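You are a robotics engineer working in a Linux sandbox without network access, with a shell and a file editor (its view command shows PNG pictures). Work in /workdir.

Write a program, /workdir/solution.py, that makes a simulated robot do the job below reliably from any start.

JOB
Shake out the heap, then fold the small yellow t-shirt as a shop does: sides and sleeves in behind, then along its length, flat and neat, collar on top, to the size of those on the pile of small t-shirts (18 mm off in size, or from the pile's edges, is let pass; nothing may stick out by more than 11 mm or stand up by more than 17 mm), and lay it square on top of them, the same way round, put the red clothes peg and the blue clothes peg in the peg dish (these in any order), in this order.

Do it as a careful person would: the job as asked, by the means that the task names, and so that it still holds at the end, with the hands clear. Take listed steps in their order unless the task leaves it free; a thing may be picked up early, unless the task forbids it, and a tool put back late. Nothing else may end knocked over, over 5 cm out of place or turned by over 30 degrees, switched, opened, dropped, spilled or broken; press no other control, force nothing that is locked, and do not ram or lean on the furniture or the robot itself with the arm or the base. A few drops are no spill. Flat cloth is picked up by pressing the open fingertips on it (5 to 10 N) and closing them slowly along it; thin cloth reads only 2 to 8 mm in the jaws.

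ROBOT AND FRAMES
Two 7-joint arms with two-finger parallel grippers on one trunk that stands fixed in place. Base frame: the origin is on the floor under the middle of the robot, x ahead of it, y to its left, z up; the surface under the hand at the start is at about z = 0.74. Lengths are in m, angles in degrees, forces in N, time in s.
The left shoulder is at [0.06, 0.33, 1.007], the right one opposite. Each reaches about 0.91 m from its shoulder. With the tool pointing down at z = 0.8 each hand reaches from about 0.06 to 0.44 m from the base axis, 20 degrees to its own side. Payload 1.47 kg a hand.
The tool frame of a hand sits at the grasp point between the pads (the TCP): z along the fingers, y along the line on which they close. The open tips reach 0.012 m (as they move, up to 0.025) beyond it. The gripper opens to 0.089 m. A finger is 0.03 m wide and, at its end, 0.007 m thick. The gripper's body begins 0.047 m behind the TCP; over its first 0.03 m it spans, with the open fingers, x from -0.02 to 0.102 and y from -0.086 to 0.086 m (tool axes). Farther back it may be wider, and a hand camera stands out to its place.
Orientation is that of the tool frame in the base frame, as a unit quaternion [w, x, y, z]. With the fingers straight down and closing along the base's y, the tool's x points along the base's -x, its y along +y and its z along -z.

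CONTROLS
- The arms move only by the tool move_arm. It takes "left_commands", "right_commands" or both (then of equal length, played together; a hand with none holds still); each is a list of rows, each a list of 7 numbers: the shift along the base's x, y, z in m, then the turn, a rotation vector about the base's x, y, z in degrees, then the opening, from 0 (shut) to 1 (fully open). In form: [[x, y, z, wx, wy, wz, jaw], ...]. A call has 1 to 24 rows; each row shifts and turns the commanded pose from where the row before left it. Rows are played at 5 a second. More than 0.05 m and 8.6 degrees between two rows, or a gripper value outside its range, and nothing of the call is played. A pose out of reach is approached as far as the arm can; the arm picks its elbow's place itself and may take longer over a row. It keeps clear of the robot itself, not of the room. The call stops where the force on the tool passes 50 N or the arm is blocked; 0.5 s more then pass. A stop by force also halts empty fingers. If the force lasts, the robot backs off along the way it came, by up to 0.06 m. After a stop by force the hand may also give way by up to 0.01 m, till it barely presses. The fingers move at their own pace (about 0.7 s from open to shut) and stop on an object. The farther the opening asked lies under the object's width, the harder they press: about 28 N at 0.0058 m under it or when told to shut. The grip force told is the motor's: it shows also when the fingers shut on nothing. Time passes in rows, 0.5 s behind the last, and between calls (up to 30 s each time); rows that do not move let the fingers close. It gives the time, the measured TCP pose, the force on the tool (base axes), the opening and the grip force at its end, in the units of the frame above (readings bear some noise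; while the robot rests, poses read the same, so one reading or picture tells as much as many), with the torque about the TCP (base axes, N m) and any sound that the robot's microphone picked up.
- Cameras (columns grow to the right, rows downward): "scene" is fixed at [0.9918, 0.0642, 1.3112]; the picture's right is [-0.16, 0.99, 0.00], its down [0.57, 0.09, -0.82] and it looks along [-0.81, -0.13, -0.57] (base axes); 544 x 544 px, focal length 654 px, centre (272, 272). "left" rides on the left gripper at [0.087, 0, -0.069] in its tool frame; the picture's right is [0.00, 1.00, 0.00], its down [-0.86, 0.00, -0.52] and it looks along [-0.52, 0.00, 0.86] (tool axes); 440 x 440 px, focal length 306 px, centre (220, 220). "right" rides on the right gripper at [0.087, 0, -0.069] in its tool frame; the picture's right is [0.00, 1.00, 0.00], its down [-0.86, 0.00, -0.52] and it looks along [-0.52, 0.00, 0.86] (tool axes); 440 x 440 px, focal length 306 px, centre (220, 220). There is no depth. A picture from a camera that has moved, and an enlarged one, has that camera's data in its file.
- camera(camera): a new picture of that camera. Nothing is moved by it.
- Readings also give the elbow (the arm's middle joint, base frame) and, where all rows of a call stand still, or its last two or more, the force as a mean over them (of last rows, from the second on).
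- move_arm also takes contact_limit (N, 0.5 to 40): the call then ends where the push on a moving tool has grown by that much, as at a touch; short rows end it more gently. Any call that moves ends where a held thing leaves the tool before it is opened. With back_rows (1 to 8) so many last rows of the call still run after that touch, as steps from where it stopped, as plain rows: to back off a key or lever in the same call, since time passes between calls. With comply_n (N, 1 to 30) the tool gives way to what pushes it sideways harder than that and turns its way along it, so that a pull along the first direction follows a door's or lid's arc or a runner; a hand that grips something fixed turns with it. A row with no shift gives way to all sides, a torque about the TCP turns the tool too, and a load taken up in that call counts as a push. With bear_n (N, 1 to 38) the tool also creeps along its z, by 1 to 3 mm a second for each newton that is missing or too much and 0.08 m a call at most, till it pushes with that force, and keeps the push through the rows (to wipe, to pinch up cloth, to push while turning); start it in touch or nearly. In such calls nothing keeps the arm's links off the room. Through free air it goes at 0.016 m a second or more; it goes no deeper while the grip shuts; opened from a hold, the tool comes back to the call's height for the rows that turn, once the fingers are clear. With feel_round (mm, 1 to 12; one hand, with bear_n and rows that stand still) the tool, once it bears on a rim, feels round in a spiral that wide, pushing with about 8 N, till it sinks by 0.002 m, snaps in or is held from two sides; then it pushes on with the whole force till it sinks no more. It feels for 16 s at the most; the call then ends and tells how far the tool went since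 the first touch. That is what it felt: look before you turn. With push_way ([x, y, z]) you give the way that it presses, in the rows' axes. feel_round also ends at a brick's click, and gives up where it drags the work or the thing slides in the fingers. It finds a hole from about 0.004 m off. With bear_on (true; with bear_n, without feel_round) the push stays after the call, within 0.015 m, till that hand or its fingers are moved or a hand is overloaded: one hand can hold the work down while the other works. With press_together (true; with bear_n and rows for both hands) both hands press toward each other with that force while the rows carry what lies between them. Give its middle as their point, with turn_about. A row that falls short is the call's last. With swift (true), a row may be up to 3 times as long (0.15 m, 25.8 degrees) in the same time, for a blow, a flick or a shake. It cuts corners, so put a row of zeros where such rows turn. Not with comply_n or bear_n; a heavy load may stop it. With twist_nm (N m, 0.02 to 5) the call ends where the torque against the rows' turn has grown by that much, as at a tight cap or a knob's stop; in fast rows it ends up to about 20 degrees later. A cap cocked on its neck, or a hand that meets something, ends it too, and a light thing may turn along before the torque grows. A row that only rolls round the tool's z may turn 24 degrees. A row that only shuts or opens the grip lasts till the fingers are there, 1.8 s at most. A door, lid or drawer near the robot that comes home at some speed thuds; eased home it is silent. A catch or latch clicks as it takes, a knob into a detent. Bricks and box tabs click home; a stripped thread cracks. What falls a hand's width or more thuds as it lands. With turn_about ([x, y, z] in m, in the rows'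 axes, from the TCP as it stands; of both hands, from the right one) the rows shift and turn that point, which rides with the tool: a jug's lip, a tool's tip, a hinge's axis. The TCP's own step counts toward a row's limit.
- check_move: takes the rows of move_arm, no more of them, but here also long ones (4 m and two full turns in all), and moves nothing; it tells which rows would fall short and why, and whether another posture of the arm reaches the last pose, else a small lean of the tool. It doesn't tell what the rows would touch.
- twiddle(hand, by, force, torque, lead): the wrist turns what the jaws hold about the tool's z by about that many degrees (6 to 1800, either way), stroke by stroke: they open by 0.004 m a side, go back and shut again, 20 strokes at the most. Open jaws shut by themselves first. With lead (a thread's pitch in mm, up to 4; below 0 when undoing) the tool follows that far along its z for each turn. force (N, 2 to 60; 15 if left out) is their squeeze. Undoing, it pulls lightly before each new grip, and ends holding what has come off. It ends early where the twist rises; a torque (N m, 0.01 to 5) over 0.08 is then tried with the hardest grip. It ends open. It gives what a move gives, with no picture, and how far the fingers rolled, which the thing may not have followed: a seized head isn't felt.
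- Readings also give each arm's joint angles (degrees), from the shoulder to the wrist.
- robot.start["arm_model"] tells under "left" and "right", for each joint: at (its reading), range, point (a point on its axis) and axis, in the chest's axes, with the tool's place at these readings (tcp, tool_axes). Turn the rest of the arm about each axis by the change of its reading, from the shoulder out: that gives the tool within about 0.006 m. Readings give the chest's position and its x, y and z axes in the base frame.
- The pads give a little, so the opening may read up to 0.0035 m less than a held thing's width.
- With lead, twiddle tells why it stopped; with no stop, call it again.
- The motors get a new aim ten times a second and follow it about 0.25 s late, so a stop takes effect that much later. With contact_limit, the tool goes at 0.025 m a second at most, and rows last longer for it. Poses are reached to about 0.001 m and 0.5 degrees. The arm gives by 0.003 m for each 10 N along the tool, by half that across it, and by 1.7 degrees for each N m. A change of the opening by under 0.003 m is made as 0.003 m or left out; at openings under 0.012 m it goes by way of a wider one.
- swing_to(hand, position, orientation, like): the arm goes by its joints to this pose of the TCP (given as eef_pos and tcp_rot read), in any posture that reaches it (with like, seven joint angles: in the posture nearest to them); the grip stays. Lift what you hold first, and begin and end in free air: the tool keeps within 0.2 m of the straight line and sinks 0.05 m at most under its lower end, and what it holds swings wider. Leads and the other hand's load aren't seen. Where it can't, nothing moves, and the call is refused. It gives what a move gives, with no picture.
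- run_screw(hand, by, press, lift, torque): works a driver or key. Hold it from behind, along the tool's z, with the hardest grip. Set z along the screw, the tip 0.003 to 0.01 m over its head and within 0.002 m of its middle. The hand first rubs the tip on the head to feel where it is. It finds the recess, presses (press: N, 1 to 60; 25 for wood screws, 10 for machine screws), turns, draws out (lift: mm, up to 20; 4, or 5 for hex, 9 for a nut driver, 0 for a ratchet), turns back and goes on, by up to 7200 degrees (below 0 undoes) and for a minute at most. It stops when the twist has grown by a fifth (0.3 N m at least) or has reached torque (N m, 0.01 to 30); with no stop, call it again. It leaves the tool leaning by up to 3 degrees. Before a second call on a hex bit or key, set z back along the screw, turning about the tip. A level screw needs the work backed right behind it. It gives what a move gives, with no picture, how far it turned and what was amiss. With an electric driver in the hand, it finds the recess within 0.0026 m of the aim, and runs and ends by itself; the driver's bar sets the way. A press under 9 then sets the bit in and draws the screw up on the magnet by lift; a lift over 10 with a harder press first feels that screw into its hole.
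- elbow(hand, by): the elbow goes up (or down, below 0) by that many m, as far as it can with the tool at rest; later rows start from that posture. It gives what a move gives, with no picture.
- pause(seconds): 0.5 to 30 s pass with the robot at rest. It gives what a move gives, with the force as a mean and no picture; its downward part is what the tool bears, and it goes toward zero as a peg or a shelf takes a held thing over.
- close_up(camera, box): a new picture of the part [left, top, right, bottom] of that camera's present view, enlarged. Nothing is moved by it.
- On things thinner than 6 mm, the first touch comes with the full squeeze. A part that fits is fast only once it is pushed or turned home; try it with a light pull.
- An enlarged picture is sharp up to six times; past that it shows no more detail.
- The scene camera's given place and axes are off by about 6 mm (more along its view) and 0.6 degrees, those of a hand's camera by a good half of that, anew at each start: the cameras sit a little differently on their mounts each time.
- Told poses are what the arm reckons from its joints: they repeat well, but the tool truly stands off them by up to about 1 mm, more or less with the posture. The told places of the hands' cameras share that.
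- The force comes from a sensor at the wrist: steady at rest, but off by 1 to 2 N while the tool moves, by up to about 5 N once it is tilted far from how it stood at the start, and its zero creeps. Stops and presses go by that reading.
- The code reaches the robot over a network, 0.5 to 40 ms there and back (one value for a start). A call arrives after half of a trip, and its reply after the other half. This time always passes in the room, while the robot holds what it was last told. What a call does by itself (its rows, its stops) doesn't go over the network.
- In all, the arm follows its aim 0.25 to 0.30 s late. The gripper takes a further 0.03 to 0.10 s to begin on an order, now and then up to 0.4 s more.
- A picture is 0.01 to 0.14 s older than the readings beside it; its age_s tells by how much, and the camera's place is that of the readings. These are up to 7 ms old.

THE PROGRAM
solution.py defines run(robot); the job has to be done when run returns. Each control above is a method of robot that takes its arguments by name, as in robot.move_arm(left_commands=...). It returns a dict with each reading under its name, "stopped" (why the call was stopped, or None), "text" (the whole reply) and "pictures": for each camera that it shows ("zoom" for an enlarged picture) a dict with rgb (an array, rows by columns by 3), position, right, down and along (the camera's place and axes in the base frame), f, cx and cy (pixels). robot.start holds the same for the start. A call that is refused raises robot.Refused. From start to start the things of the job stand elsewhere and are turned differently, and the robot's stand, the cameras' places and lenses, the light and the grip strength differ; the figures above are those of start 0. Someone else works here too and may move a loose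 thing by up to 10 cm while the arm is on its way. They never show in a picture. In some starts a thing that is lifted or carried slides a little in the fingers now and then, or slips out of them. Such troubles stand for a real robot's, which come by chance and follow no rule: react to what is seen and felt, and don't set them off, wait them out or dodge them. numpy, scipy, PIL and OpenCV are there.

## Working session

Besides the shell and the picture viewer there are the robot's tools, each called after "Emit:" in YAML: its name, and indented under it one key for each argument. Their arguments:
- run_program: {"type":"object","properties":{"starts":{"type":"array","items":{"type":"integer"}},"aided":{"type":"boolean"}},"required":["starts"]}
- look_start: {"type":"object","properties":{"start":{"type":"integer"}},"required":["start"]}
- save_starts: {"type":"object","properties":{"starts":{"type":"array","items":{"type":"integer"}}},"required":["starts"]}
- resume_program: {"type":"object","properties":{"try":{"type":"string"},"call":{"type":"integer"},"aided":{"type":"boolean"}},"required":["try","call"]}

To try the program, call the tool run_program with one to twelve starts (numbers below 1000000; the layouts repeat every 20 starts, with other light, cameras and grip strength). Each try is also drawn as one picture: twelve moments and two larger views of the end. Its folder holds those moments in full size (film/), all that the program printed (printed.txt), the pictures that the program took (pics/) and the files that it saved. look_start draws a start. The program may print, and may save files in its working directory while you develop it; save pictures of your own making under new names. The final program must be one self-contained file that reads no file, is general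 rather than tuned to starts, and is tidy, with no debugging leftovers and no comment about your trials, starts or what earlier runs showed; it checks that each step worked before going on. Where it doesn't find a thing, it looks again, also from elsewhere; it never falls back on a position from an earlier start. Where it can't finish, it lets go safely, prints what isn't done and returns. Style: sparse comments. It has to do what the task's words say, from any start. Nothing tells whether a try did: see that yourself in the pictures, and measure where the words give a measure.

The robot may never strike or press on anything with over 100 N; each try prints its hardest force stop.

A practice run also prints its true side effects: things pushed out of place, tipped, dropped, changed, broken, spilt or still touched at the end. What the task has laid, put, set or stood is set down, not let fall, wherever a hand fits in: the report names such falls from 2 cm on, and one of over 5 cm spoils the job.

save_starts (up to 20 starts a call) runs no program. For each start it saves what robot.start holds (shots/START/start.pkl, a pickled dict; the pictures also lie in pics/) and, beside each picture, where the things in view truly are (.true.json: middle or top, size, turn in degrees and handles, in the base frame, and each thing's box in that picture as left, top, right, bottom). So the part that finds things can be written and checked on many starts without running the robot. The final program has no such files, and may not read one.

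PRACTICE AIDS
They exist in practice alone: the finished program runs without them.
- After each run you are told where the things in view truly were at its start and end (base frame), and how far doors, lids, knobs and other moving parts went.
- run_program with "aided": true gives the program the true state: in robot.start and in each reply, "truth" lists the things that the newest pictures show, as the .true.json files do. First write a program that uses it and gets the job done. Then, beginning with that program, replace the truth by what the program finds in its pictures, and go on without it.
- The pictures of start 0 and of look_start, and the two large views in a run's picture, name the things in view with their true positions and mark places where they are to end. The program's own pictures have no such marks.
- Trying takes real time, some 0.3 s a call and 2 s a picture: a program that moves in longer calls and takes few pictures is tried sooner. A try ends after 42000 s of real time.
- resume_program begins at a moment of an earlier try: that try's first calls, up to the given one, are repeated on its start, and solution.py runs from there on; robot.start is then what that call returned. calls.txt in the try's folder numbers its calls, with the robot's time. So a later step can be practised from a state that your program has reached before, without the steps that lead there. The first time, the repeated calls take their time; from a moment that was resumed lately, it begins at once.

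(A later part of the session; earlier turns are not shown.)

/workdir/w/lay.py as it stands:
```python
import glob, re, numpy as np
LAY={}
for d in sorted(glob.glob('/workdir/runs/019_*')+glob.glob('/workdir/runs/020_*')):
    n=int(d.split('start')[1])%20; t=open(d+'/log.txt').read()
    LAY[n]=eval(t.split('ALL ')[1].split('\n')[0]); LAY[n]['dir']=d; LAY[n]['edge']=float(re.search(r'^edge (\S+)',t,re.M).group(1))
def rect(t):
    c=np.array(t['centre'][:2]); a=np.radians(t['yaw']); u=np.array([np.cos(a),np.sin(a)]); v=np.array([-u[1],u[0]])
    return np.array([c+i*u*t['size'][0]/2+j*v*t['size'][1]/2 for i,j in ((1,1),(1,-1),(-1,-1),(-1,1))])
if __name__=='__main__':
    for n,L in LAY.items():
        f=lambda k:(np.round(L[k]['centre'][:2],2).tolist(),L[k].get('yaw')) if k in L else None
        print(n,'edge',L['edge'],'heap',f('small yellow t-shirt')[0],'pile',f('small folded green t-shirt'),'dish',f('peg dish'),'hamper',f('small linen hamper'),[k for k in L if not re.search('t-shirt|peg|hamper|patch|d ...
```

```bash
cd /workdir; sed -n 420,700p w/job.py; cat w/dbg.py w/var.py w/tail.py w/short.py
```

```text
        """Folds the flat shirt; gives the result's middle, axis, length and width."""
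        if self.fold_side(1):
            self.align(1, SIDE, self.crease(SIDE))
            if self.fold_side(-1) and self.fold_length():
                return self.packet(self.shirt.centre, angle(self.axis))

    # Stacking

    def slide(self, middle, goal, turn, base=0.):
        """Presses the open fingertips of both hands on the folded shirt, and moves and turns it where it lies."""
        arms = self.arms

        def stop(hand, share, z):
            v = way(76 + turn * (share - 0.5)) * (1 if hand == 'left' else -1)
            nib = at(middle + share * (goal - middle) + 0.066 * v, base + z)
            return nib, reaching(hand, nib + 0.02 * UP, facing(angle(v)), 0.628)

        if not arms.travel({h: (*stop(h, 0, 0.07), 1.) for h in HANDS}):
            return
        arms.move({h: [stop(h, 0, z) for z in (0.04, 0.02, 0.008, 0.002)] for h in HANDS})
        low = {h: arms.nib(h)[2] - TABLE - base - np.clip((PRESS - arms.force(h)[2]) * 0.0012, -0.003, 0.005) for h in HANDS}
        arms.move({h: [stop(h, share, low[h]) for share in (0, 0, *np.linspace(0.1, 1, 10))] for h in HANDS}, bear_n=PRESS)
        arms.move({h: [(arms.nib(h) + z * UP,) for z in (0.02, 0.065)] for h in HANDS})

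    def turn_round(self, packet, goal, wanted):
        """Turns the folded shirt clockwise until its axis points the wanted way, and brings it to a place."""
        for attempt in range(4):
            middle, u = packet[:2]
            turn = (wanted - angle(u) - 40) % 360 - 320
            if abs(turn) < 10 + 2 * attempt and norm(goal - middle) < 0.02:
                break
            steps = max(1, np.ceil(-turn / 88))
            place_next = np.array([goal[0], middle[1] + (goal[1] - middle[1]) / steps])
            self.slide(middle, place_next, turn / steps)
            self.park(['left'])
            packet = self.packet(place_next, angle(u) + turn / steps)
        return packet

    def plan_push(self, goal, wanted):
        """The push on an edge of the pile that takes it nearest to a place and axis: its lean and its stops."""
        shift, turn = goal - self.pile, wrap(wanted - angle(self.pile_axis))
        shares, plans = np.linspace(0, 1, 5), []
        for quarter, skew in product(range(4), range(-24, 25, 6)):
            normal, depth, spin = angle(self.pile_axis) + 90 * quarter, self.size[quarter % 2] / 2, turn
            for _ in range(2):
                far = max(0.003, shift @ way(normal + skew + spin / 2))
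                spin = np.clip(turn, -4 - 200 * far, 4 + 200 * far)
            middles = self.pile + far * (shares * way(normal + skew + spin * shares / 2)).T
            aside = -depth * np.tan(np.radians(skew)) - 0.0064 * np.radians(spin) / max(far, 0.05)
            stops = [(m - depth * way(a) + aside * leftof(way(a)), a) for m, a in zip(middles, normal + spin * shares)]
            options = [(16, 0)] * bool(abs(wrap(normal - azimuth('right', stops[0][0]))) < 110) + BACKWARD
            tilts = next((t for t in options if all(0.16 < stretch('right', *pusher(*s, *t)[:2]) < 0.614 for s in stops[::4])), None)
            if tilts:
                cost = norm(goal - middles[-1]) + 0.0015 * abs(turn - spin) + 0.0001 * abs(skew) + 0.0004 * beyond(abs(tilts[1]), -tilts[0])
                plans.append((cost, tilts, stops, middles[-1], spin))
        return min(plans, key=lambda plan: plan[0])[1:]

    def push_pile(self, goal, wanted):
        arms = self.arms
        tilts, stops, expected, spin = self.plan_push(goal, wanted)
        say('push', tilts, stops[0], 'to', expected, angle(self.pile_axis) + spin)
        for clear in (0.02, 0.045):
            (start, rot, jaw), (end, _, _) = (pusher(xy - clear * way(a), a, *tilts) for xy, a in stops[::4])
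            if not arms.travel({'right': (start + 0.1 * UP, rot, jaw)}):
                break
            arms.move({'right': [(start + 0.045 * UP, rot)]})
            if arms.move({'right': [(start, rot)]}, 0.02, contact_limit=6):
                self.pile_home = self.pile_home or (self.pile, angle(self.pile_axis))
                arms.move({'right': [pusher(*stop, *tilts) for stop in stops] + [(end + 0.003 * UP,), (end + 0.1 * UP,)]}, 0.025)
                self.pile, self.pile_axis = expected, way(angle(self.pile_axis) + spin)
                break
        self.find_pile(around(self.pile, 0.2))

    def restore_pile(self):
        """Pushes the pile back to where it stood."""
        if not self.pile_home:
            return
        goal, wanted = self.pile_home
        self.park(['left'])
        self.find_pile(around(self.pile, 0.2))
        for attempt in range(6):
            off = norm(goal - self.pile)
            if max(off, 0.002 * abs(wanted - angle(self.pile_axis))) < 0.007 + 0.003 * attempt:
                break
            self.push_pile(goal + (off > 0.07) * np.array([-0.006, 0.025]), wanted)
        if norm(goal - self.pile) > 0.04:
            raise Unfinished('the pile is not back in its place')
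        self.pile_home = None

    def lay_on_pile(self, middle, u, length):
        """Lifts the held open end of the folded shirt and turns the shirt over onto the pile, fold first."""
        arms, ahead, drop = self.arms, self.pile_axis, length - DEPTH
        spots = {h: axes(u) @ (arms.nib(h)[:2] - middle) for h in HANDS}
        high = PILE + drop + 0.025
        lift = {h: [at(middle + (spot + [far, 0]) @ axes(u), z) for far, z in ((0.02, 0.07), (0.07, 0.16), (0.12, high))]
                for h, spot in spots.items()}
        ends = {h: self.pile + spot * [-1, 1] @ axes(ahead) for h, spot in spots.items()}
        starts = {h: at(xy - (drop + 0.012) * ahead, high) for h, xy in ends.items()}
        arc = (drop - 0.008, drop - 0.005), (0.6 * drop, 0.7 * drop), (0.2 * drop, 0.33 * drop), (0.012, 0.035), (0, 0.016)
        if arms.carry(lift, 0.04):
            arms.grip.update(abreast(ahead))
            if arms.carry({h: [p + share * (lift[h][-1] - p) for share in (0.12, 0.03, 0)] for h, p in starts.items()}, 0.045) and \
                    arms.carry({h: [at(xy - back * ahead, PILE + z) for back, z in arc] for h, xy in ends.items()}, 0.035):
                arms.release(HANDS, ahead)
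                return True
        for hand in arms.holding(HANDS):
            self.park([h for h in HANDS if h != hand])
            self.trail(hand)
        return False

    def misfit(self):
        """Looks at the shirt on the pile; tells how far its edges lie beyond the pile's: near, right, far and left."""
        self.park(['left'])
        middle, u, *size = self.packet(self.pile, angle(self.pile_axis), PILE)
        self.load = axes(self.pile_axis) @ (middle - self.pile), wrap(angle(u) - angle(self.pile_axis))
        spots = (self.shirt.edge - self.pile) @ axes(self.pile_axis).T
        edges = np.r_[-np.percentile(spots, 3, 0), np.percentile(spots, 97, 0)] - np.tile(self.size / 2, 2)
        say('RESULT', edges, self.load, np.array(size))
        return edges

    def stack(self, packet):
        """Brings the pile within reach of both hands and lays the shirt on it; gives the worst edge's error."""
        self.find_pile(around(self.pile, 0.2))
        berth, beside = self.berth()
        packet = self.turn_round(packet, *beside)
        for attempt in range(6):
            if self.strain(self.pile, self.pile_axis) < 0.008 + 0.005 * attempt and self.pile[0] > self.edge + 0.08:
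                break
            self.push_pile(*berth)
        for _ in range(4):
            middle, u, length, _ = packet = self.packet(packet[0], angle(packet[1]))
            edges = self.end_of(middle, -u)
            if edges and self.arms.scoop(edges, -u):
                break
            self.park(['left'])
        else:
            return np.inf
        if not self.lay_on_pile(middle, -u, length):
            return np.inf
        edges = self.misfit()
        for attempt in range(3):
            off, turn = (edges[2:] - edges[:2]) / 2 @ axes(self.pile_axis), self.load[1]
            if norm(off) < 0.006 + 0.002 * attempt and abs(turn) < 3 + attempt or norm(off) > 0.06:
                break
            self.slide(self.pile + off, self.pile, -turn, PILE)
            edges = self.misfit()
        return np.abs(edges).max()

    def do_shirt(self):
        state = 'heap'
        for tries_left in (2, 1, 0):
            self.flatten(state)
            packet, worst = self.fold(), np.inf
            if packet and np.abs(packet[2:] - self.size).max() < (0.022 if tries_left else 0.06):
                worst = self.stack(packet)
            if worst < 0.02 or not tries_left:
                break
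            for miss in range(5):
                self.home()
                state = self.shake_out(self.shirt.tip(way(60 + 30 * miss)), 0.02)
                if state:
                    self.load = None
                    break
            self.restore_pile()
            self.home()
            state = state or 'heap'
        if worst >= 0.02:
            raise Unfinished('the t-shirt does not lie neatly folded on the pile')

    # Pegs

    def peg_grip(self, view, colour, xy, heading):
        """The place and opening at which the fingers fit beside a peg."""
        others = [b.mask for kind in ('red', 'blue', 'teal') if kind != colour for b in view.things(kind, 0.0003, 0.02)]
        room, u = Room({0.03: np.max(others + [np.zeros(GN, 'u1')], 0)}), way(heading)

        def cost(along, across, width):
            tips = corners(xy + along * u + across * leftof(u), u, 0.03, width + 0.016)
            tips = np.vstack([tips, (tips + tips[::-1]) / 2])
            return 3 * beyond(0.006 - room.gap([at(p, 0) for p in tips])) + 0.4 * abs(along) + abs(across) - width / 2
        along, across, width = cheapest(cost, (0, 0.008, -0.008), np.linspace(-0.006, 0.006, 7), (0.045, 0.039, 0.033))
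        return xy + along * u + across * leftof(u), width, along

    def put_peg(self, colour, side):
        arms = self.arms
        beside = np.array([self.edge + 0.2, self.base[1] + 0.33])

        def pick(kind, least, most):
            return lambda view: min((b for b in view.things(kind, least, most) if b.centre[1] > self.base[1] - 0.1
                                     and b.centre[0] > self.edge), key=lambda b: norm(b.centre - beside), default=None)

        find_peg, find_dish = pick(colour, 0.0004, 0.003), pick('teal', 0.005, 0.02)
        middle, lying = beside + [0.04, 0], beside - [0.1, 0]
        for attempt in range(7):
            middle, u, length, width = self.find('the peg dish', find_dish, [middle] + around(beside, 0.2), 0.027, 0.3).frame(0)
            u = u if length > width else way(natural('right', middle, angle(u) + 90))
            peg = find_peg(View(self.view.pic, 0.012))
            if peg and np.abs([u, leftof(u)] @ (peg.centre - middle)).max() < 0.035:
                return
            if attempt == 6:
                raise Unfinished(f'the {colour} peg is not in the dish')
            peg = self.find(f'the {colour} peg', find_peg, [peg.centre if peg else lying] + around(beside, 0.2), 0.008, 0.24)
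            lying, heading = peg.centre, natural('right', peg.centre, angle(peg.long_axis()))
            rot = facing(heading, PEG_LEAN)
            xy, opening, along = self.peg_grip(self.view, colour, lying, heading)
            if not arms.travel({'right': (at(xy, 0.06), rot, opening / FULL)}):
                continue
            close = find_peg(self.look(0.008))
            if close is None or norm(close.centre - lying) > 0.015:
                continue
            xy = xy + (close.centre - lying) / 2
            say('peg', colour, lying, close.centre, xy, heading, opening, 'dish', middle, angle(u))
            arms.move({'right': [(at(xy, 0.03), rot)]})
            arms.move({'right': [(at(xy, 0.001), rot)]}, 0.01, contact_limit=4)
            low = arms.nib('right')[2] - TABLE
            if low < 0.009:
                arms.play({'right': [[0, 0, 0.0015, 0, 0, 0, 0.33], [0, 0, 0, 0, 0, 0, 0.1], [0, 0, 0, 0, 0, 0, 0.1]]})
            arms.move({'right': [(at(xy, 0.043), rot)]}, 0.025)
            grip = arms.now['right_width']
            if low > 0.009 or not 0.0095 < grip < 0.026:
                arms.move({'right': [(at(xy, low + 0.008), rot), (at(xy, low + 0.008), rot, 0.4), (at(xy, 0.07), rot)]})
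                continue
            goal, turned = middle + side * 0.012 * leftof(u) + along * u, facing(*stance('right', middle, angle(u), PEG_LEAN))
            if arms.move({'right': [(at(goal, 0.043), turned)]}, 0.035) and arms.there('right', at(goal, 0.043)):
                arms.move({'right': [(at(goal, low + 0.001), turned)]}, 0.01, contact_limit=3)
                if arms.nib('right')[2] - TABLE > low + 0.019:
                    arms.move({'right': [(at(goal, 0.043), turned), (at(xy, 0.043), rot), (at(xy, low + 0.003), rot)]}, 0.03)
            arms.play({'right': [[0, 0, z, 0, 0, 0, (grip + 0.008) / FULL] for z in (0, 0, 0.004, 0.015, 0.03)]})

    def do_pegs(self):
        self.rest['left'], self.gaze = (np.array([0.68, 0.27, 1.22]), facing(0, 45), 1.), 45
        self.park(['left'])
        self.put_peg('red', -1)
        self.put_peg('blue', 1)


def run(robot):
    job = Job(robot)
    undone = []
    for step in (job.survey, job.do_shirt, job.restore_pile, job.do_pegs, job.park):
        try:
            step()
        except (Unfinished, robot.Refused) as trouble:
            undone.append(str(trouble))
            job.let_go()
            if step == job.survey:
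                break
    print('Not done: ' + '; '.join(undone) if undone else 'Done.')
import sys, time, traceback, signal
np.set_printoptions(precision=3, suppress=True, linewidth=250)
LOG = open('log.txt', 'w'); T0 = time.time(); TRUTH = {}
def say(*a): print(*[round(float(x), 4) if isinstance(x, (float, np.floating)) else x for x in a], file=LOG, flush=True)
def _dog(*a): raise SystemExit('watchdog')
try: signal.signal(signal.SIGVTALRM, _dog); signal.setitimer(signal.ITIMER_VIRTUAL, 600, 5)
except Exception as e: say('no watchdog', e)
class Spy:
    def __init__(s, robot): s.robot = robot; s.start = robot.start; s.Refused = robot.Refused; s.n = 0; s.note(robot.start); s.old = None
    def note(s, r):
        for t in r.get('truth') or []:
            if 'centre' in t:
                if 'yellow' not in t['name'] and (t['name'] not in TRUTH or norm(np.subtract(t['centre'], TRUTH[t['name']]['centre'])) > 0.003): say('   thing', t['name'], t['centre'], t.get('yaw'), t.get('tilt'))
                TRUTH[t['name']] = t
    def __getattr__(s, name):
        def call(**k):
            if time.time() - T0 > LIMIT and name == 'camera' and not getattr(s, 'late', 0): s.late = 1; raise Unfinished('real time')
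            r = getattr(s.robot, name)(**k); s.n += 1
            f = sys._getframe(1); names = []
            while f and f.f_code.co_name != 'run': names.append(f.f_code.co_name); f = f.f_back
            tag = '.'.join(n for n in names[::-1] if n not in ('play', 'move', 'flatten', 'fold'))
            if name == 'camera':
                say(f'#{s.n} look', k['camera'], tag)
                for t in r.get('truth') or []:
                    if 'yellow' in t['name']: say('   truth', {k: v for k, v in t.items() if k not in ('name', 'box')})
                s.note(r); return r
            if name == 'check_move': return r
            hs = [h for h in HANDS if h + '_commands' in k or k.get('hand') == h]
            say(f"#{s.n} [{r['time_s']:.1f}s/{time.time()-T0:.0f}] {tag or 'run'}", *[f"{h[0]}:{np.array(r[h+'_eef_pos'])} F{np.array(r[h+'_force'])} w{r[h+'_width']} J{np.round(r[h+'_joint angles']).astype(int)}" for h in hs])
            for l in r['text'].split('\n'):
                key = l.split(':')[0]
                if l and not (key.startswith(('left_', 'right_', 'chest', 'time_s', 'truth', 'stops so far', 'hardest')) or 'allow a turn' in key): say('     >', l[:260])
            return r
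        return call
LIMIT = 9000

def variant(robot):
    global ROLL
    ROLL = (18, 30)[int(robot.start['left_eef_pos'][0] * 1e4) % 2]
    say('ROLL', ROLL)
def stereo(j, xy):
    j.park(['left'])
    for dy in (-0.06, 0.06): j.peek(xy + [-0.02, dy], 0.04, 0.36)
def dev_shirt(s):
    s.flatten('heap')
    packet = s.fold()
    if not (packet and np.abs(packet[2:] - s.size).max() < 0.06): raise Unfinished('size')
    worst = s.stack(packet)
    say('WORST', worst)
    if s.load and not getattr(s, 'slid', 0):
        stereo(s, s.pile)
        s.slide(s.pile + s.load[0] @ axes(s.pile_axis), s.pile + s.load[0] @ axes(s.pile_axis) + [0.008, 0.008], 0, PILE)
        s.misfit()
_slide = Job.slide
def slide(s, middle, goal, turn, base=0.):
    s.slid = base > 0; say('SLIDE', middle, goal - middle, turn, base)
    _slide(s, middle, goal, turn, base)
Job.slide = slide
Job.do_shirt = dev_shirt
Job.do_pegs = lambda s: None
_run = run
def run(robot):
    if 'variant' in globals(): variant(robot)
    spy = Spy(robot); jobs = []; init = Job.__init__
    Job.__init__ = lambda s, r: (init(s, r), jobs.append(s))[0]
    try: _run(spy)
    except Exception: say(traceback.format_exc())
    try:
        j = jobs[0]; spy.late = 1
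        if j.load:
            for dy in (-0.06, 0.06): j.peek(j.pile + [-0.02, dy], 0.04, 0.36)
    except Exception: say(traceback.format_exc())

def short_shirt(s):
    s.origin, s.axis = s.base - 0.025 * s.bearing + 0.01 * leftof(s.bearing), way(angle(s.bearing) - 4)
    SH['poly'] = corners(s.origin + 0.243 * s.axis, s.axis, 0.487, 0.21)
    s.home()
    s.fold_length()
    s.stack(s.packet(s.shirt.centre, angle(s.axis)))
    s.slide(s.pile + 0.01, s.pile, 3, PILE)
Job.do_shirt = short_shirt
Job.do_pegs = lambda s: None
```

```bash
cd /workdir; cat w/vis.py; cat w/fake.py; cat w/mall.sh; python3 w/lay.py; ls; ls w
```

```text
RES = 0.002
WOOD = np.array([185., 140., 98.])
GX, GY, GN = 1.15, 0.45, (520, 720)


def cell(xy):
    xy = np.asarray(xy, float)
    return np.stack([GY - xy[..., 1], GX - xy[..., 0]], -1) / RES


def place(uv):
    uv = np.asarray(uv, float)
    return np.stack([GX - uv[..., 1] * RES, GY - uv[..., 0] * RES], -1)


GRID = place(np.dstack(np.meshgrid(np.arange(GN[1]), np.arange(GN[0]))))


def filled(outline):
    return cv2.fillPoly(np.zeros(GN, 'u1'), [cv2.convexHull(cell(outline).round().astype('i4'))], 1)


def disc(r):
    n = 2 * int(round(r / RES)) + 1
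    return cv2.getStructuringElement(cv2.MORPH_ELLIPSE, (n, n))


def opened(mask, r):
    return cv2.morphologyEx(mask.astype('u1'), cv2.MORPH_OPEN, disc(r))


def closed(mask, r):
    return cv2.morphologyEx(mask.astype('u1'), cv2.MORPH_CLOSE, disc(r))


def blobs(mask, least=0.):
    """The filled outlines of a mask, largest first."""
    found = cv2.findContours(mask.astype('u1'), cv2.RETR_EXTERNAL, cv2.CHAIN_APPROX_NONE)[0]
    found = sorted((c for c in found if cv2.contourArea(c) * RES ** 2 > least), key=cv2.contourArea, reverse=True)
    return [Blob(c) for c in found[:8]]


class Blob:
    def __init__(self, contour):
        self.mask = cv2.drawContours(np.zeros(GN, 'u1'), [contour], -1, 1, -1)
        self.edge = place(contour[:, 0])
        self.points = place(np.argwhere(self.mask)[:, ::-1])
        self.centre = self.points.mean(0)
        self.area = len(self.points) * RES ** 2

    def turn(self, r):
        """How sharply the outline turns outward at each of its points, seen over a length r."""
        n = int(r / RES / 1.1)
        back, ahead = self.edge - np.roll(self.edge, n, 0), np.roll(self.edge, -n, 0) - self.edge
        return wrap(angle(ahead.T) - angle(back.T))

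    def inside(self, xy, inset):
        """A place just inside the outline near xy, and the way that leads outward from it."""
        rim = self.edge[np.argmin(norm(self.edge - xy, axis=1))]
        out = unit(rim - self.points[norm(self.points - rim, axis=1) < 0.04].mean(0))
        return rim - inset * out, out

    def tip(self, toward):
        """The corner that lies far out in a direction."""
        return self.edge[np.argmax(self.edge @ toward + 0.0005 * self.turn(0.025))]

    def flap(self):
        """The corner of a square flap, as a cuff makes it: the inner end of a straight stretch between two corners."""
        whole = blobs(filled(self.edge))[0]
        turn, n = whole.turn(0.035), len(whole.edge)
        gap = np.array([norm(self.edge - p, axis=1).min() for p in whole.edge])
        best = -1e9, 0, 0
        for i in range(n):
            for j in range(i + 36, i + 50):
                run = np.arange(i, j) % n
                bow = np.abs((whole.edge[run] - whole.edge[i]) @ leftof(unit(whole.edge[j % n] - whole.edge[i])))
                best = max(best, (turn[i] + turn[j % n] - 6000 * (bow + gap[run]).mean(), i, j % n))
        end = min(whole.edge[list(best[1:])], key=lambda p: norm(p - whole.centre))
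        return self.edge[np.argmax(self.turn(0.018) - 3000 * norm(self.edge - end, axis=1))]

    def hem(self):
        """The two corners of a square end as wide as the shirt's body, if one faces the robot."""
        best, some = (0,), self.points[::3]
        for u in map(way, range(-60, 61, 2)):
            along, across = some @ u, some @ leftof(u)
            start = np.percentile(along, 1)
            band = across[along < start + 0.12]
            width = np.ptp(np.percentile(band, [0.5, 99.5]))
            fill = 3 * len(band) * RES ** 2 / (0.122 * width)
            if 0.27 < width < 0.385 and fill > best[0]:
                best = fill, u, start
        if best[0] < 0.95 or self.area < 0.1:
            return None
        _, u, start = best
        rim = self.edge[self.edge @ u < start + 0.12]
        return [rim[np.argmax(rim @ (side * leftof(u) - u))] for side in (1, -1)]

    def flank(self, origin, u, side, stations):
        """How far the outline lies from an axis, to one side of it, at stations along it."""
        along, out = (self.edge - origin) @ u, side * (self.edge - origin) @ leftof(u)
        return np.array([out[np.abs(along - s) < 0.004].max(initial=-1) for s in stations])

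    def frame(self, guess):
        """Middle, axis (the one nearest to a guess), length and width of a rectangular thing."""
        chords = np.roll(self.edge, -5, 0) - np.roll(self.edge, 5, 0)
        slopes = angle(chords.T)
        mean = np.degrees(np.angle(np.exp(4j * np.radians(slopes)).sum())) / 4
        for _ in range(3):
            off = wrap(slopes - mean, 90)
            mean += np.sum(off[np.abs(off) < 15]) / max(1, np.sum(np.abs(off) < 15))
        u = way(guess + wrap(mean - guess, 90))
        ends = []
        for e in (u, leftof(u)):
            stations = np.linspace(*np.percentile((self.points - self.centre) @ leftof(e), [12, 88]), 15)
            ends.append([np.median(self.flank(self.centre, leftof(e), side, stations)) for side in (-1, 1)])
        (front, back), (left, right) = ends
        return self.centre + (front - back) / 2 * u + (left - right) / 2 * leftof(u), u, front + back, left + right

    def long_axis(self):
        return np.linalg.eigh(np.cov(self.points.T))[1][:, 1]


def grown(mask, r):
    return cv2.distanceTransform((mask == 0).astype('u1'), cv2.DIST_L2, 3) * RES <= r


def smooth(values, weight, r, doubt=1e-3):
    """The local mean of values over the places that have weight."""
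    def blur(a):
        small = cv2.resize(a.astype('f4'), None, fx=0.25, fy=0.25, interpolation=cv2.INTER_AREA)
        return cv2.resize(cv2.GaussianBlur(small, (0, 0), r / RES / 4), GN[::-1])
    return blur(values * weight) / (blur(weight) + doubt)


def laid(pic, image, height):
    """A camera's image as it falls on a level plane."""
    ray = np.dstack([GRID, np.full(GN, TABLE + height)]) - pic['position']
    depth = np.maximum(ray @ pic['along'], 1e-3)
    u = pic['cx'] + pic['f'] * (ray @ pic['right']) / depth - 0.5
    v = pic['cy'] + pic['f'] * (ray @ pic['down']) / depth - 0.5
    return cv2.remap(image, u.astype('f4'), v.astype('f4'), cv2.INTER_LINEAR)


def tall_things(views):
    """Where two views from above agree best on a plane well above the table."""
    grains = []
    for view in views:
        grey = np.log(np.asarray(view.pic['rgb'], 'f4')[..., 1:].mean(2) + 8)
        grains.append(cv2.GaussianBlur(grey, (0, 0), 1) - cv2.GaussianBlur(grey, (0, 0), 3))
        grains[-1][3 * len(grey) // 4:] = 0
    heights, match = np.arange(-0.03, 0.13, 0.005), []
    for height in heights:
        a, b = (laid(view.pic, grain, height) for view, grain in zip(views, grains))
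        match.append(cv2.GaussianBlur(a * b, (0, 0), 6) / (cv2.GaussianBlur(a * a + b * b, (0, 0), 6) / 2 + 2e-5))
    sure, height = np.max(match, 0) > 0.55, heights[np.argmax(match, 0)]
    known = [grown(v.sure, 0.04) | grown(opened(v.colours['teal'], 0.01), 0.02) for v in views]
    raised = sure & (height > np.median(height[sure]) + 0.055) & ~np.any(known, 0)
    return [filled(b.edge) for b in blobs(closed(opened(raised, 0.006), 0.03), 0.0012)]


class Room:
    """Tells how far places lie from what stands on the table; things: a mask for each height."""

    def __init__(self, things):
        depth = lambda mask: cv2.distanceTransform(mask.astype('u1'), cv2.DIST_L2, 3) * RES
        self.maps = {height: depth(mask == 0) - depth(mask) for height, mask in things.items()}

    def gap(self, points):
        points = np.atleast_2d(points)
        col, row = np.clip(cell(points[:, :2]), 0, (GN[1] - 1, GN[0] - 1)).astype(int).T
        return min(np.maximum(far[row, col], points[:, 2] - TABLE - height).min() for height, far in self.maps.items())

    def hand_gap(self, nib, rot):
        return self.gap(nib + rot.apply(HULL))


class View:
    """A picture laid out on a level plane, with its colours sorted."""

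    def __init__(self, pic, height=0.005):
        self.pic = pic
        rgb = cv2.GaussianBlur(np.asarray(pic['rgb'], 'f4'), (0, 0), 0.7)
        flat = laid(pic, np.dstack([rgb, np.ones(rgb.shape[:2], 'f4')]), height)
        self.seen = flat[..., 3] > 0.999
        self.rgb = flat[..., :3] * self.seen[..., None]
        r, g, b = np.moveaxis(self.rgb + 1, 2, 0)
        woody = (r > g) & (g > b) & (b > 0.55 * g) & (g > 60) & (r > 1.15 * b)
        wood = np.median(self.rgb[woody], axis=0) if woody.sum() > 500 else WOOD
        hue = (g - b) / np.maximum(r - b, 8) - (wood[1] - wood[2]) / (wood[0] - wood[2])
        rich = wood[2] / wood[1] - b / g
        warm = (r > g * 0.97) & (r > 1.25 * b) & (g > 18)
        dim = np.clip(1 - g / wood[1], 0, 1)
        self.sure = opened(warm & (hue + 0.45 * rich - 0.22 * dim > 0.2) & (hue > 0.08) & (rich > 0.22), 0.004)
        bare = woody & (np.abs(hue) < 0.06) & (r < 252) & ~grown(self.sure, 0.03)
        hue = hue - smooth(hue, bare, 0.05)
        soft = cv2.GaussianBlur(hue, (0, 0), 1.5)
        # Overexposed wood looks yellowish, so there the cloth has to outdo the wood around it.
        glare = woody & (r > 250) & (rich < 0.05) & (g < 235) & ~grown(self.sure, 0.06)
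        bar = 0.028 + (r > 248) * 2 * smooth(np.maximum(hue, 0), glare, 0.05, 0.04)
        plain = (hue + 0.45 * rich - 0.22 * dim > 0.08) & (hue > 0.055) & (rich > 0.06)
        shiny = (soft > bar) & (hue > 0.6 * bar) & (dim < 0.1)
        self.yellow = warm & (plain & grown(self.sure, 0.03) | shiny & grown(self.sure, 0.12))
        self.wood = woody & ~self.yellow
        r, g, b = np.moveaxis((self.rgb + 4) * (WOOD / wood) * (wood[1] / WOOD[1]), 2, 0)
        self.colours = {'green': (g > 1.08 * r) & (g > 1.14 * b) & (g > 0.25 * wood[1]),
                        'teal': (g > 1.25 * r) & (b > 0.86 * g) & (b < 1.22 * g),
                        'blue': (b > 1.25 * g) & (b > 1.3 * r),
                        'red': (r > 1.9 * g) & (r > 1.9 * b) & ((b > 0.55 * g) | (r > 2.6 * g)) & (r > 0.25 * wood[0]),
                        'pale': rich < -0.14}

    def shirt(self):
        cloth = closed(self.yellow, 0.002)
        cloth |= closed(cloth, 0.03) & grown(self.motif(), 0.006)
        found = blobs(opened(cloth, 0.004), 0.004)
        return max(found, key=lambda b: self.sure[b.mask > 0].sum(), default=None)

    def motif(self):
        return (self.colours['pale'] | self.colours['red']) & ~self.colours['teal'] & ~self.colours['green']

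    def things(self, colour, least, most=1.):
        mask = closed(self.colours[colour], 0.004) & ~closed(self.sure, 0.04 * (colour in ('red', 'blue')))
        return [b for b in blobs(opened(mask, 0.002), least) if b.area < most]

    def table_edge(self, xy):
        """How far ahead the table begins, on the robot's side of xy."""
        (left, top), (right, _) = cell([xy + [-0.14, 0.12], xy - [0, 0.12]]).astype(int)
        light = cv2.blur(np.log(self.rgb[top:, left:right] + 10), (5, 3))
        valid = self.seen[top:, left:right]
        change = np.abs(light[:-7] - light[7:]).max(2) * (valid[:-7] & valid[7:])
        change = np.percentile(change, 30, axis=1)
        first = np.argmax(change > min(0.12, 0.5 * change.max()))
        return place([0, top + first + 6])[0]
SH = {'poly': None, 'on': False}
def flat_poly(o, u, k=1.):
    h = [(0, .1725), (.27, .1725), (.262, .215), (.345, .23), (.43, .16), (.46, .06)]
    return np.array([o + k * a * u + b * leftof(u) for a, b in h + [(a, -b) for a, b in h[::-1]]])
def rect(c, u, L, W):
    SH['rect'] = np.array(c), u, L, W
    SH['poly'] = corners(c, u, L, W)
real_shirt = View.shirt
def fake_shirt(self):
    if SH['poly'] is None: return real_shirt(self)
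    if SH['on']: return next(iter(View(self.pic, 0.035).things('green', 0.01)), None)
    m = cv2.fillPoly(np.zeros(GN, 'u1'), [cell(SH['poly']).round().astype('i4')], 1) & self.seen
    return next(iter(blobs(m, 0.004)), None)
View.shirt = fake_shirt
real_motif = View.motif
View.motif = lambda s: real_motif(s) & (SH['poly'] is None)
real_holding = Arms.holding
Arms.holding = lambda s, hs: list(hs) if SH['poly'] is not None else real_holding(s, hs)
real_release = Arms.release
def fake_release(s, hands, away=np.zeros(2)):
    f = sys._getframe(1)
    if f.f_code.co_name == 'lay_over': f = f.f_back
    L = f.f_locals; name = f.f_code.co_name
    mid = np.mean([s.nib(h)[:2] for h in hands], 0)
    if SH['poly'] is None: pass
    elif name == 'trail':
        SH['poly'] = np.array([mid + a * LINE + b * leftof(LINE) for a, b in ((-.01, 0), (.1, .06), (.4, .08), (.48, 0), (.4, -.08), (.1, -.06))])
    elif name == 'spread':
        if L['drag'][0] > 0: SH['poly'] = flat_poly(mid - 0.29 * L['drag'], L['drag'], 0.93)
        else: SH['poly'] = flat_poly(mid + 0.01 * L['drag'], -L['drag'])
    elif name == 'fold_side':
        P = SH['poly'] - L['origin']; a, b = P @ L['u'], P @ L['v']
        SH['poly'] = L['origin'] + a[:, None] * L['u'] + (np.minimum(b, L['self'].crease(a)) + L['pull'])[:, None] * L['v']
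    elif name == 'hem_over':
        rect(L['self'].origin + (L['collar'] - 0.122) * L['u'], L['u'], 0.245, 0.21)
    elif name == 'lay_on_pile':
        SH['on'] = True
    real_release(s, hands, away)
Arms.release = fake_release
real_slide = Job.slide
THICK = -1
def slide(s, middle, goal, turn, base=0.):
    real_slide(s, middle, goal, turn, base)
    c, u, L, W = SH['rect']; rect(goal, way(angle(u) + turn), L, W)
Job.slide = slide
real_survey = Job.survey
def survey(s):
    real_survey(s); a = s.arms; c = s.shirt.centre
    if not OFFLINE:
        for k in range(3):
            xy, out = s.shirt.inside(s.shirt.flap(), 0.023 + 0.008 * k)
            if a.pinch({'right': s.stand('right', xy, natural('right', xy, angle(out)))}, 0.045): break
        a.carry({'right': [at(xy, 0.2)]}, 0.1); a.grip['right'] = facing(-40)
        a.carry({'right': [at([0.5, -0.5], 0.62), at([0.2, -1.1], 0.6)]}, 0.1)
        a.play({'right': [[0, 0, 0, 0, 0, 0, 1]] * 4})
    SH['poly'] = np.array([c + 0.1 * way(t) for t in range(0, 360, 30)])
    s.home()
Job.survey = survey
OFFLINE = 'mock' in sys.modules or 'mock3' in sys.argv[0]
cd /workdir; for i in "$@"; do echo $i; done | xargs -P 2 -I{} sh -c 'python3 w/mock3.py {} > /tmp/o{}.txt 2>&1'
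for i in "$@"; do echo $i $(cat /tmp/o$i.txt | tail -1) $(grep -h 'berth\|Trace\|Error' /tmp/m$i/log.txt | cut -c1-70) pushes $(grep -c '^push' /tmp/m$i/log.txt); done
0 edge 0.258 heap [0.49, -0.2] pile ([0.54, -0.53], -86.0) dish ([0.51, 0.14], -83.0) hamper ([0.76, 0.18], -62.0) []
1 edge 0.302 heap [0.54, -0.31] pile ([0.54, -0.67], -97.0) dish ([0.53, 0.08], 175.0) hamper ([0.75, 0.12], -59.0) ['catalogue drawer p', 'catalogue drawer k']
2 edge 0.206 heap [0.44, -0.3] pile ([0.42, -0.64], -100.0) dish ([0.47, 0.03], -93.0) hamper ([0.7, 0.08], -84.0) ['catalogue drawer l', 'catalogue drawer p']
3 edge 0.356 heap [0.59, -0.31] pile ([0.61, -0.65], -87.0) dish ([0.62, 0.01], -65.0) hamper None ['catalogue drawer k', 'catalogue drawer p', 'catalogue drawer o']
4 edge 0.362 heap [0.59, -0.26] pile ([0.61, -0.61], -79.0) dish ([0.62, 0.11], -81.0) hamper ([0.85, 0.14], -116.0) []
5 edge 0.402 heap [0.64, -0.31] pile ([0.61, -0.65], -87.0) dish ([0.69, 0.01], 162.0) hamper None ['catalogue drawer k', 'catalogue drawer p', 'catalogue drawer o']
6 edge 0.4 heap [0.64, -0.31] pile ([0.65, -0.67], -82.0) dish ([0.64, 0.06], -107.0) hamper ([0.84, 0.06], -88.0) ['catalogue drawer k', 'catalogue drawer p', 'catalogue drawer o']
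7 edge 0.256 heap [0.49, -0.3] pile ([0.52, -0.66], -99.0) dish ([0.53, 0.07], -171.0) hamper ([0.73, 0.12], -103.0) ['catalogue drawer l', 'catalogue drawer p', 'catalogue drawer k']
8 edge 0.256 heap [0.49, -0.26] pile ([0.5, -0.59], -74.0) dish ([0.49, 0.05], -77.0) hamper ([0.73, 0.14], -100.0) []
9 edge 0.406 heap [0.64, -0.3] pile ([0.61, -0.64], -77.0) dish ([0.64, 0.0], -5.0) hamper None ['catalogue drawer k', 'catalogue drawer p', 'catalogue drawer o']
10 edge 0.304 heap [0.54, -0.21] pile ([0.51, -0.56], -75.0) dish ([0.53, 0.12], -103.0) hamper ([0.76, 0.21], -115.0) []
11 edge 0.402 heap [0.64, -0.31] pile ([0.61, -0.7], -70.0) dish ([0.63, 0.03], -127.0) hamper None ['catalogue drawer k', 'catalogue drawer p', 'catalogue drawer o']
12 edge 0.402 heap [0.64, -0.25] pile ([0.68, -0.61], -70.0) dish ([0.63, 0.05], -71.0) hamper ([0.84, 0.1], -104.0) ['catalogue drawer k', 'catalogue drawer p']
13 edge 0.202 heap [0.44, -0.31] pile ([0.41, -0.66], -85.0) dish ([0.44, 0.04], -105.0) hamper ([0.7, 0.06], -77.0) ['catalogue drawer h', 'catalogue drawer l', 'catalogue drawer p']
14 edge 0.25 heap [0.49, -0.21] pile ([0.47, -0.54], -101.0) dish ([0.46, 0.21], 91.0) hamper ([0.74, 0.19], -117.0) []
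15 edge 0.354 heap [0.59, -0.31] pile ([0.62, -0.7], -79.0) dish ([0.57, 0.09], -153.0) hamper ([0.77, 0.09], -89.0) ['catalogue drawer k', 'catalogue drawer p', 'catalogue drawer o']
16 edge 0.406 heap [0.64, -0.3] pile ([0.68, -0.66], -108.0) dish ([0.63, 0.04], -64.0) hamper ([0.86, 0.07], -94.0) ['catalogue drawer k', 'catalogue drawer p', 'catalogue drawer o']
17 edge 0.204 heap [0.44, -0.2] pile ([0.48, -0.56], -100.0) dish ([0.49, 0.14], -115.0) hamper ([0.7, 0.15], -71.0) []
18 edge 0.308 heap [0.54, -0.3] pile ([0.56, -0.69], -92.0) dish ([0.54, 0.04], -91.0) hamper ([0.8, 0.06], -116.0) ['catalogue drawer h', 'catalogue drawer l', 'catalogue drawer p', 'catalogue drawer k']
19 edge 0.254 heap [0.49, -0.25] pile ([0.46, -0.63], -77.0) dish ([0.5, 0.05], -75.0) hamper ([0.73, 0.11], -118.0) []
log.txt
pics
runs
shots
solution.py
start0
w
a.png
arms.py
arms_old.py
arms_v1.py
arms_v2.py
arms_v3.py
b.png
consts.py
dbg.py
dbg_old.py
e1.py
e10.py
e11.py
e12.py
e2.py
e3.py
e4.py
e5.py
e6.py
e7.py
e8.py
e9.py
ends.py
ev.py
fake.py
feas.py
head.py
head_v2.py
head_v3.py
job.py
job_v1.py
job_v2.py
job_v3.py
kin.py
last.py
lay.py
lg.py
lib0.py
lib1.py
lib2.py
mall.sh
mk.sh
mock.py
mock2.py
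mock3.py
pk.py
rowsview.py
rv.py
seg0.py
segt.py
seq.py
sf.py
sheet.py
short.py
st.py
starts0.png
starts1.png
starts2.png
starts3.png
strip.py
stt.py
t1.py
t_009.png
t_010.png
t_011.png
t_012.png
t_013.png
t_014.png
t_survey.py
tail.py
tri.py
tw.py
util.py
var.py
vis.py
vis_old.py
vis_v1.py
```

```bash
cd /workdir; cat w/strip.py; cat w/pk.py; cat w/rv.py; cat w/lg.py; ls runs | tail -30; ls runs/024* | head -40
```

```text
import sys; sys.path.insert(0,'/workdir/w')
from rv import *
run=sys.argv[1]; rows=[]; W=0.28; H=0.54; res=0.0012
for s in sys.argv[2].split(','):
    d=f'/workdir/runs/{run}_start{s}'; L=open(d+'/log.txt').read().split('\n')
    i=next(i for i,l in enumerate(L) if l.startswith('strip')); m=re.match(r'strip \[\s*(\S+)\s+(\S+)\s*\] (\S+) (\S+)',L[i]); o=np.array([float(m[1]),float(m[2])]); a=np.radians(float(m[3])); u=np.array([np.cos(a),np.sin(a)]); v=np.array([-u[1],u[0]])
    n=max(int(x[1]) for x in (re.match(r'#(\d+) look',l) for l in L[:i]) if x)
    ls=looks(d); k=next(k for k,l in enumerate(ls) if l[1]==n); col=[]
    for kk,top,h,z in ((k,0.52,H,0.748),(k+3,0.43,0.33,0.757)):
        f,_,_,t,_=ls[kk]; p=load(f)
        if kk>k: top=(np.array(t['neck'][:2])-o)@u+0.07
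        A,B=np.meshgrid(top-np.arange(int(h/res))*res,W/2-np.arange(int(W/res))*res,indexing='ij'); P=np.dstack([o+A[...,None]*u+B[...,None]*v,np.full(A.shape,z)])
        uv,_=project(p,P.reshape(-1,3)); uv=uv.reshape(*A.shape,2).astype('f4')-0.5; im=cv2.remap(p['rgb'],uv[...,0],uv[...,1],cv2.INTER_CUBIC).copy()
        for nm,q in zip(['H1','H2','S1','S2','N'],t['own_corners']+[t['neck']]):
            q=np.array(q[:2])-o; c=(int((W/2-q@v)/res),int((top-q@u)/res)); cv2.circle(im,c,2,(255,0,255),-1); cv2.putText(im,nm,(c[0]+3,c[1]),0,0.35,(255,0,255),1)
        cv2.putText(im,f"{s} top {t['top_z']} N {(np.array(t['neck'][:2])-o)@u:.3f}",(4,14),0,0.45,(0,0,255),1); col.append(im)
    rows.append(np.vstack(col))
save('/workdir/w/a.png',np.hstack(rows))
import sys; sys.path.insert(0,'/workdir/w')
from rv import *
run=sys.argv[1]; size=int(sys.argv[3]); sel=eval(sys.argv[4]); W=float(sys.argv[5]); rows=[]
for s in sys.argv[2].split(','):
    d=f'/workdir/runs/{run}_start{s}'; row=[]
    ls=[l for l in looks(d)]
    L=open(d+'/log.txt').read().split('\n'); tags={int(m[1]):m[2] for m in (re.match(r'#(\d+) look \w+ (\S+)',l) for l in L) if m}
    ls=[(f,n,cam,t,tags[n]) for f,n,cam,t,_ in ls if t]
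    for f,n,cam,t,tag in sel(ls):
        c=t['centre']; im=ortho(load(f),c[0]-W/2,c[0]+W/2,c[1]-W/2,c[1]+W/2,W/size,c[2])[:size,:size].copy()
        for nm,q in zip(['H1','H2','S1','S2','N'],t['own_corners']+[t['neck']]):
            uv=(int((c[1]+W/2-q[1])/W*size),int((c[0]+W/2-q[0])/W*size)); cv2.circle(im,uv,2,(255,0,255),-1); cv2.putText(im,nm,(uv[0]+3,uv[1]),0,0.35,(255,0,255),1)
        cv2.putText(im,f"{s} #{n} top {t['top_z']}",(4,14),0,0.45,(0,0,255),1); row.append(im)
    rows.append(row)
n=max(map(len,rows)); z=np.zeros((size,size,3),'u1')
save('/workdir/w/a.png',np.vstack([np.hstack(r+[z]*(n-len(r))) for r in rows]))
import sys; sys.path.insert(0,'/workdir/w')
from util import *
import re
def looks(d):
    fs=sorted(f for f in glob.glob(d+'/pics/*.png') if not os.path.basename(f).startswith('000'))
    L=open(d+'/log.txt').read().split('\n'); out=[]; tag='start'
    for i,l in enumerate(L):
        m=re.match(r'#(\d+) look (\w+)',l)
        if m and m[2]!='start':
            t=eval(L[i+1].split('truth ')[1]) if 'truth {' in L[i+1] else None
            out.append((int(m[1]),m[2],t,tag))
        m=re.match(r'#(\d+) \[.*?\] ([\w.]+)',l)
        if m: tag=m[2]
    return [(f,)+o for f,o in zip(fs,out)]
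def tile(f,n,cam,t,tag,size,box,name='',marks=True):
    p=load(f); res=(box[1]-box[0])/size
    if cam!='right': im=cv2.resize(p['rgb'],(size,size),interpolation=cv2.INTER_AREA)
    else:
        if 'transfer' in tag or 'place' in tag:
            c=p['position']; box=(c[0]-0.2,c[0]+0.3,c[1]-0.22,c[1]+0.28); res=0.5/size; z=0.78
        else: z=0.745
        im=ortho(p,*box,res,z)[:size,:size].copy()
        if t and marks:
            for nm,q in zip(['H1','H2','S1','S2','N'],t['own_corners']+[t['neck']]):
                uv=(int((box[3]-q[1])/res),int((box[1]-q[0])/res)); cv2.circle(im,uv,2,(255,0,255),-1); cv2.putText(im,nm,(uv[0]+3,uv[1]),0,0.35,(255,0,255),1)
    cv2.putText(im,f"{name} #{n} {tag.split('.')[0]} {(t['lies_open'],t['top_z']) if t else ''}",(4,14),0,0.42,(0,0,255),1)
    return im
if __name__=='__main__':
    run=sys.argv[1]; size=int(sys.argv[3]); sel=eval(sys.argv[4]); rows=[]; W=float(sys.argv[5]) if len(sys.argv)>5 else 0.64
    for s in sys.argv[2].split(','):
        d=f'/workdir/runs/{run}_start{s}' if run!='-' else f'/workdir/runs/{s}'; ls=looks(d)
        c=load(next(l for l in ls if l[2]=='right')[0])['position']; cx=c[0]+0.12; cy=c[1]+0.04
        box=(cx-W/2,cx+W/2,cy-W/2,cy+W/2)
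        rows.append([tile(*l,size,box,s) for i,l in enumerate(ls) if sel(i,l)])
    n=max(map(len,rows))
    save('/workdir/w/a.png',np.vstack([np.hstack(r+[r[0]*0]*(n-len(r))) for r in rows]))
import sys,re
d=sys.argv[1]; a,b=(int(sys.argv[2]),int(sys.argv[3])) if len(sys.argv)>3 else (0,9999); n=0
for l in open(f'/workdir/runs/{d}/log.txt'):
    m=re.match(r'#(\d+)',l)
    if m: n=int(m[1])
    if not a<=n<=b or ' look ' in l or 'truth {' in l: continue
    l=re.sub(r'fake_release\.|slide\.(?=slide)|survey\.(?=survey)','',l.rstrip()); l=re.sub(r'\s+',' ',l); l=l.replace('[ ','[').replace(' ]',']')
    if len(sys.argv)<5: l=re.sub(r' F\[[^]]*\]| w0\.\d+','',l)
    print(l[:250])
022_start408
022_start410
022_start411
022_start413
022_start414
022_start417
023_start500
023_start501
023_start502
023_start503
023_start505
023_start509
023_start510
023_start513
023_start514
023_start516
023_start517
023_start519
024_start600
024_start601
024_start602
024_start603
024_start605
024_start606
024_start609
024_start611
024_start613
024_start616
024_start617
024_start619
runs/024_start600:
calls.txt
film
film.png
log.txt
pics
printed.txt
solution.py

runs/024_start601:
calls.txt
film
film.png
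log.txt
pics
printed.txt
solution.py

runs/024_start602:
calls.txt
film
film.png
log.txt
pics
printed.txt
solution.py

runs/024_start603:
calls.txt
film
film.png
log.txt
pics
printed.txt
solution.py

runs/024_start605:
calls.txt
film
film.png
```

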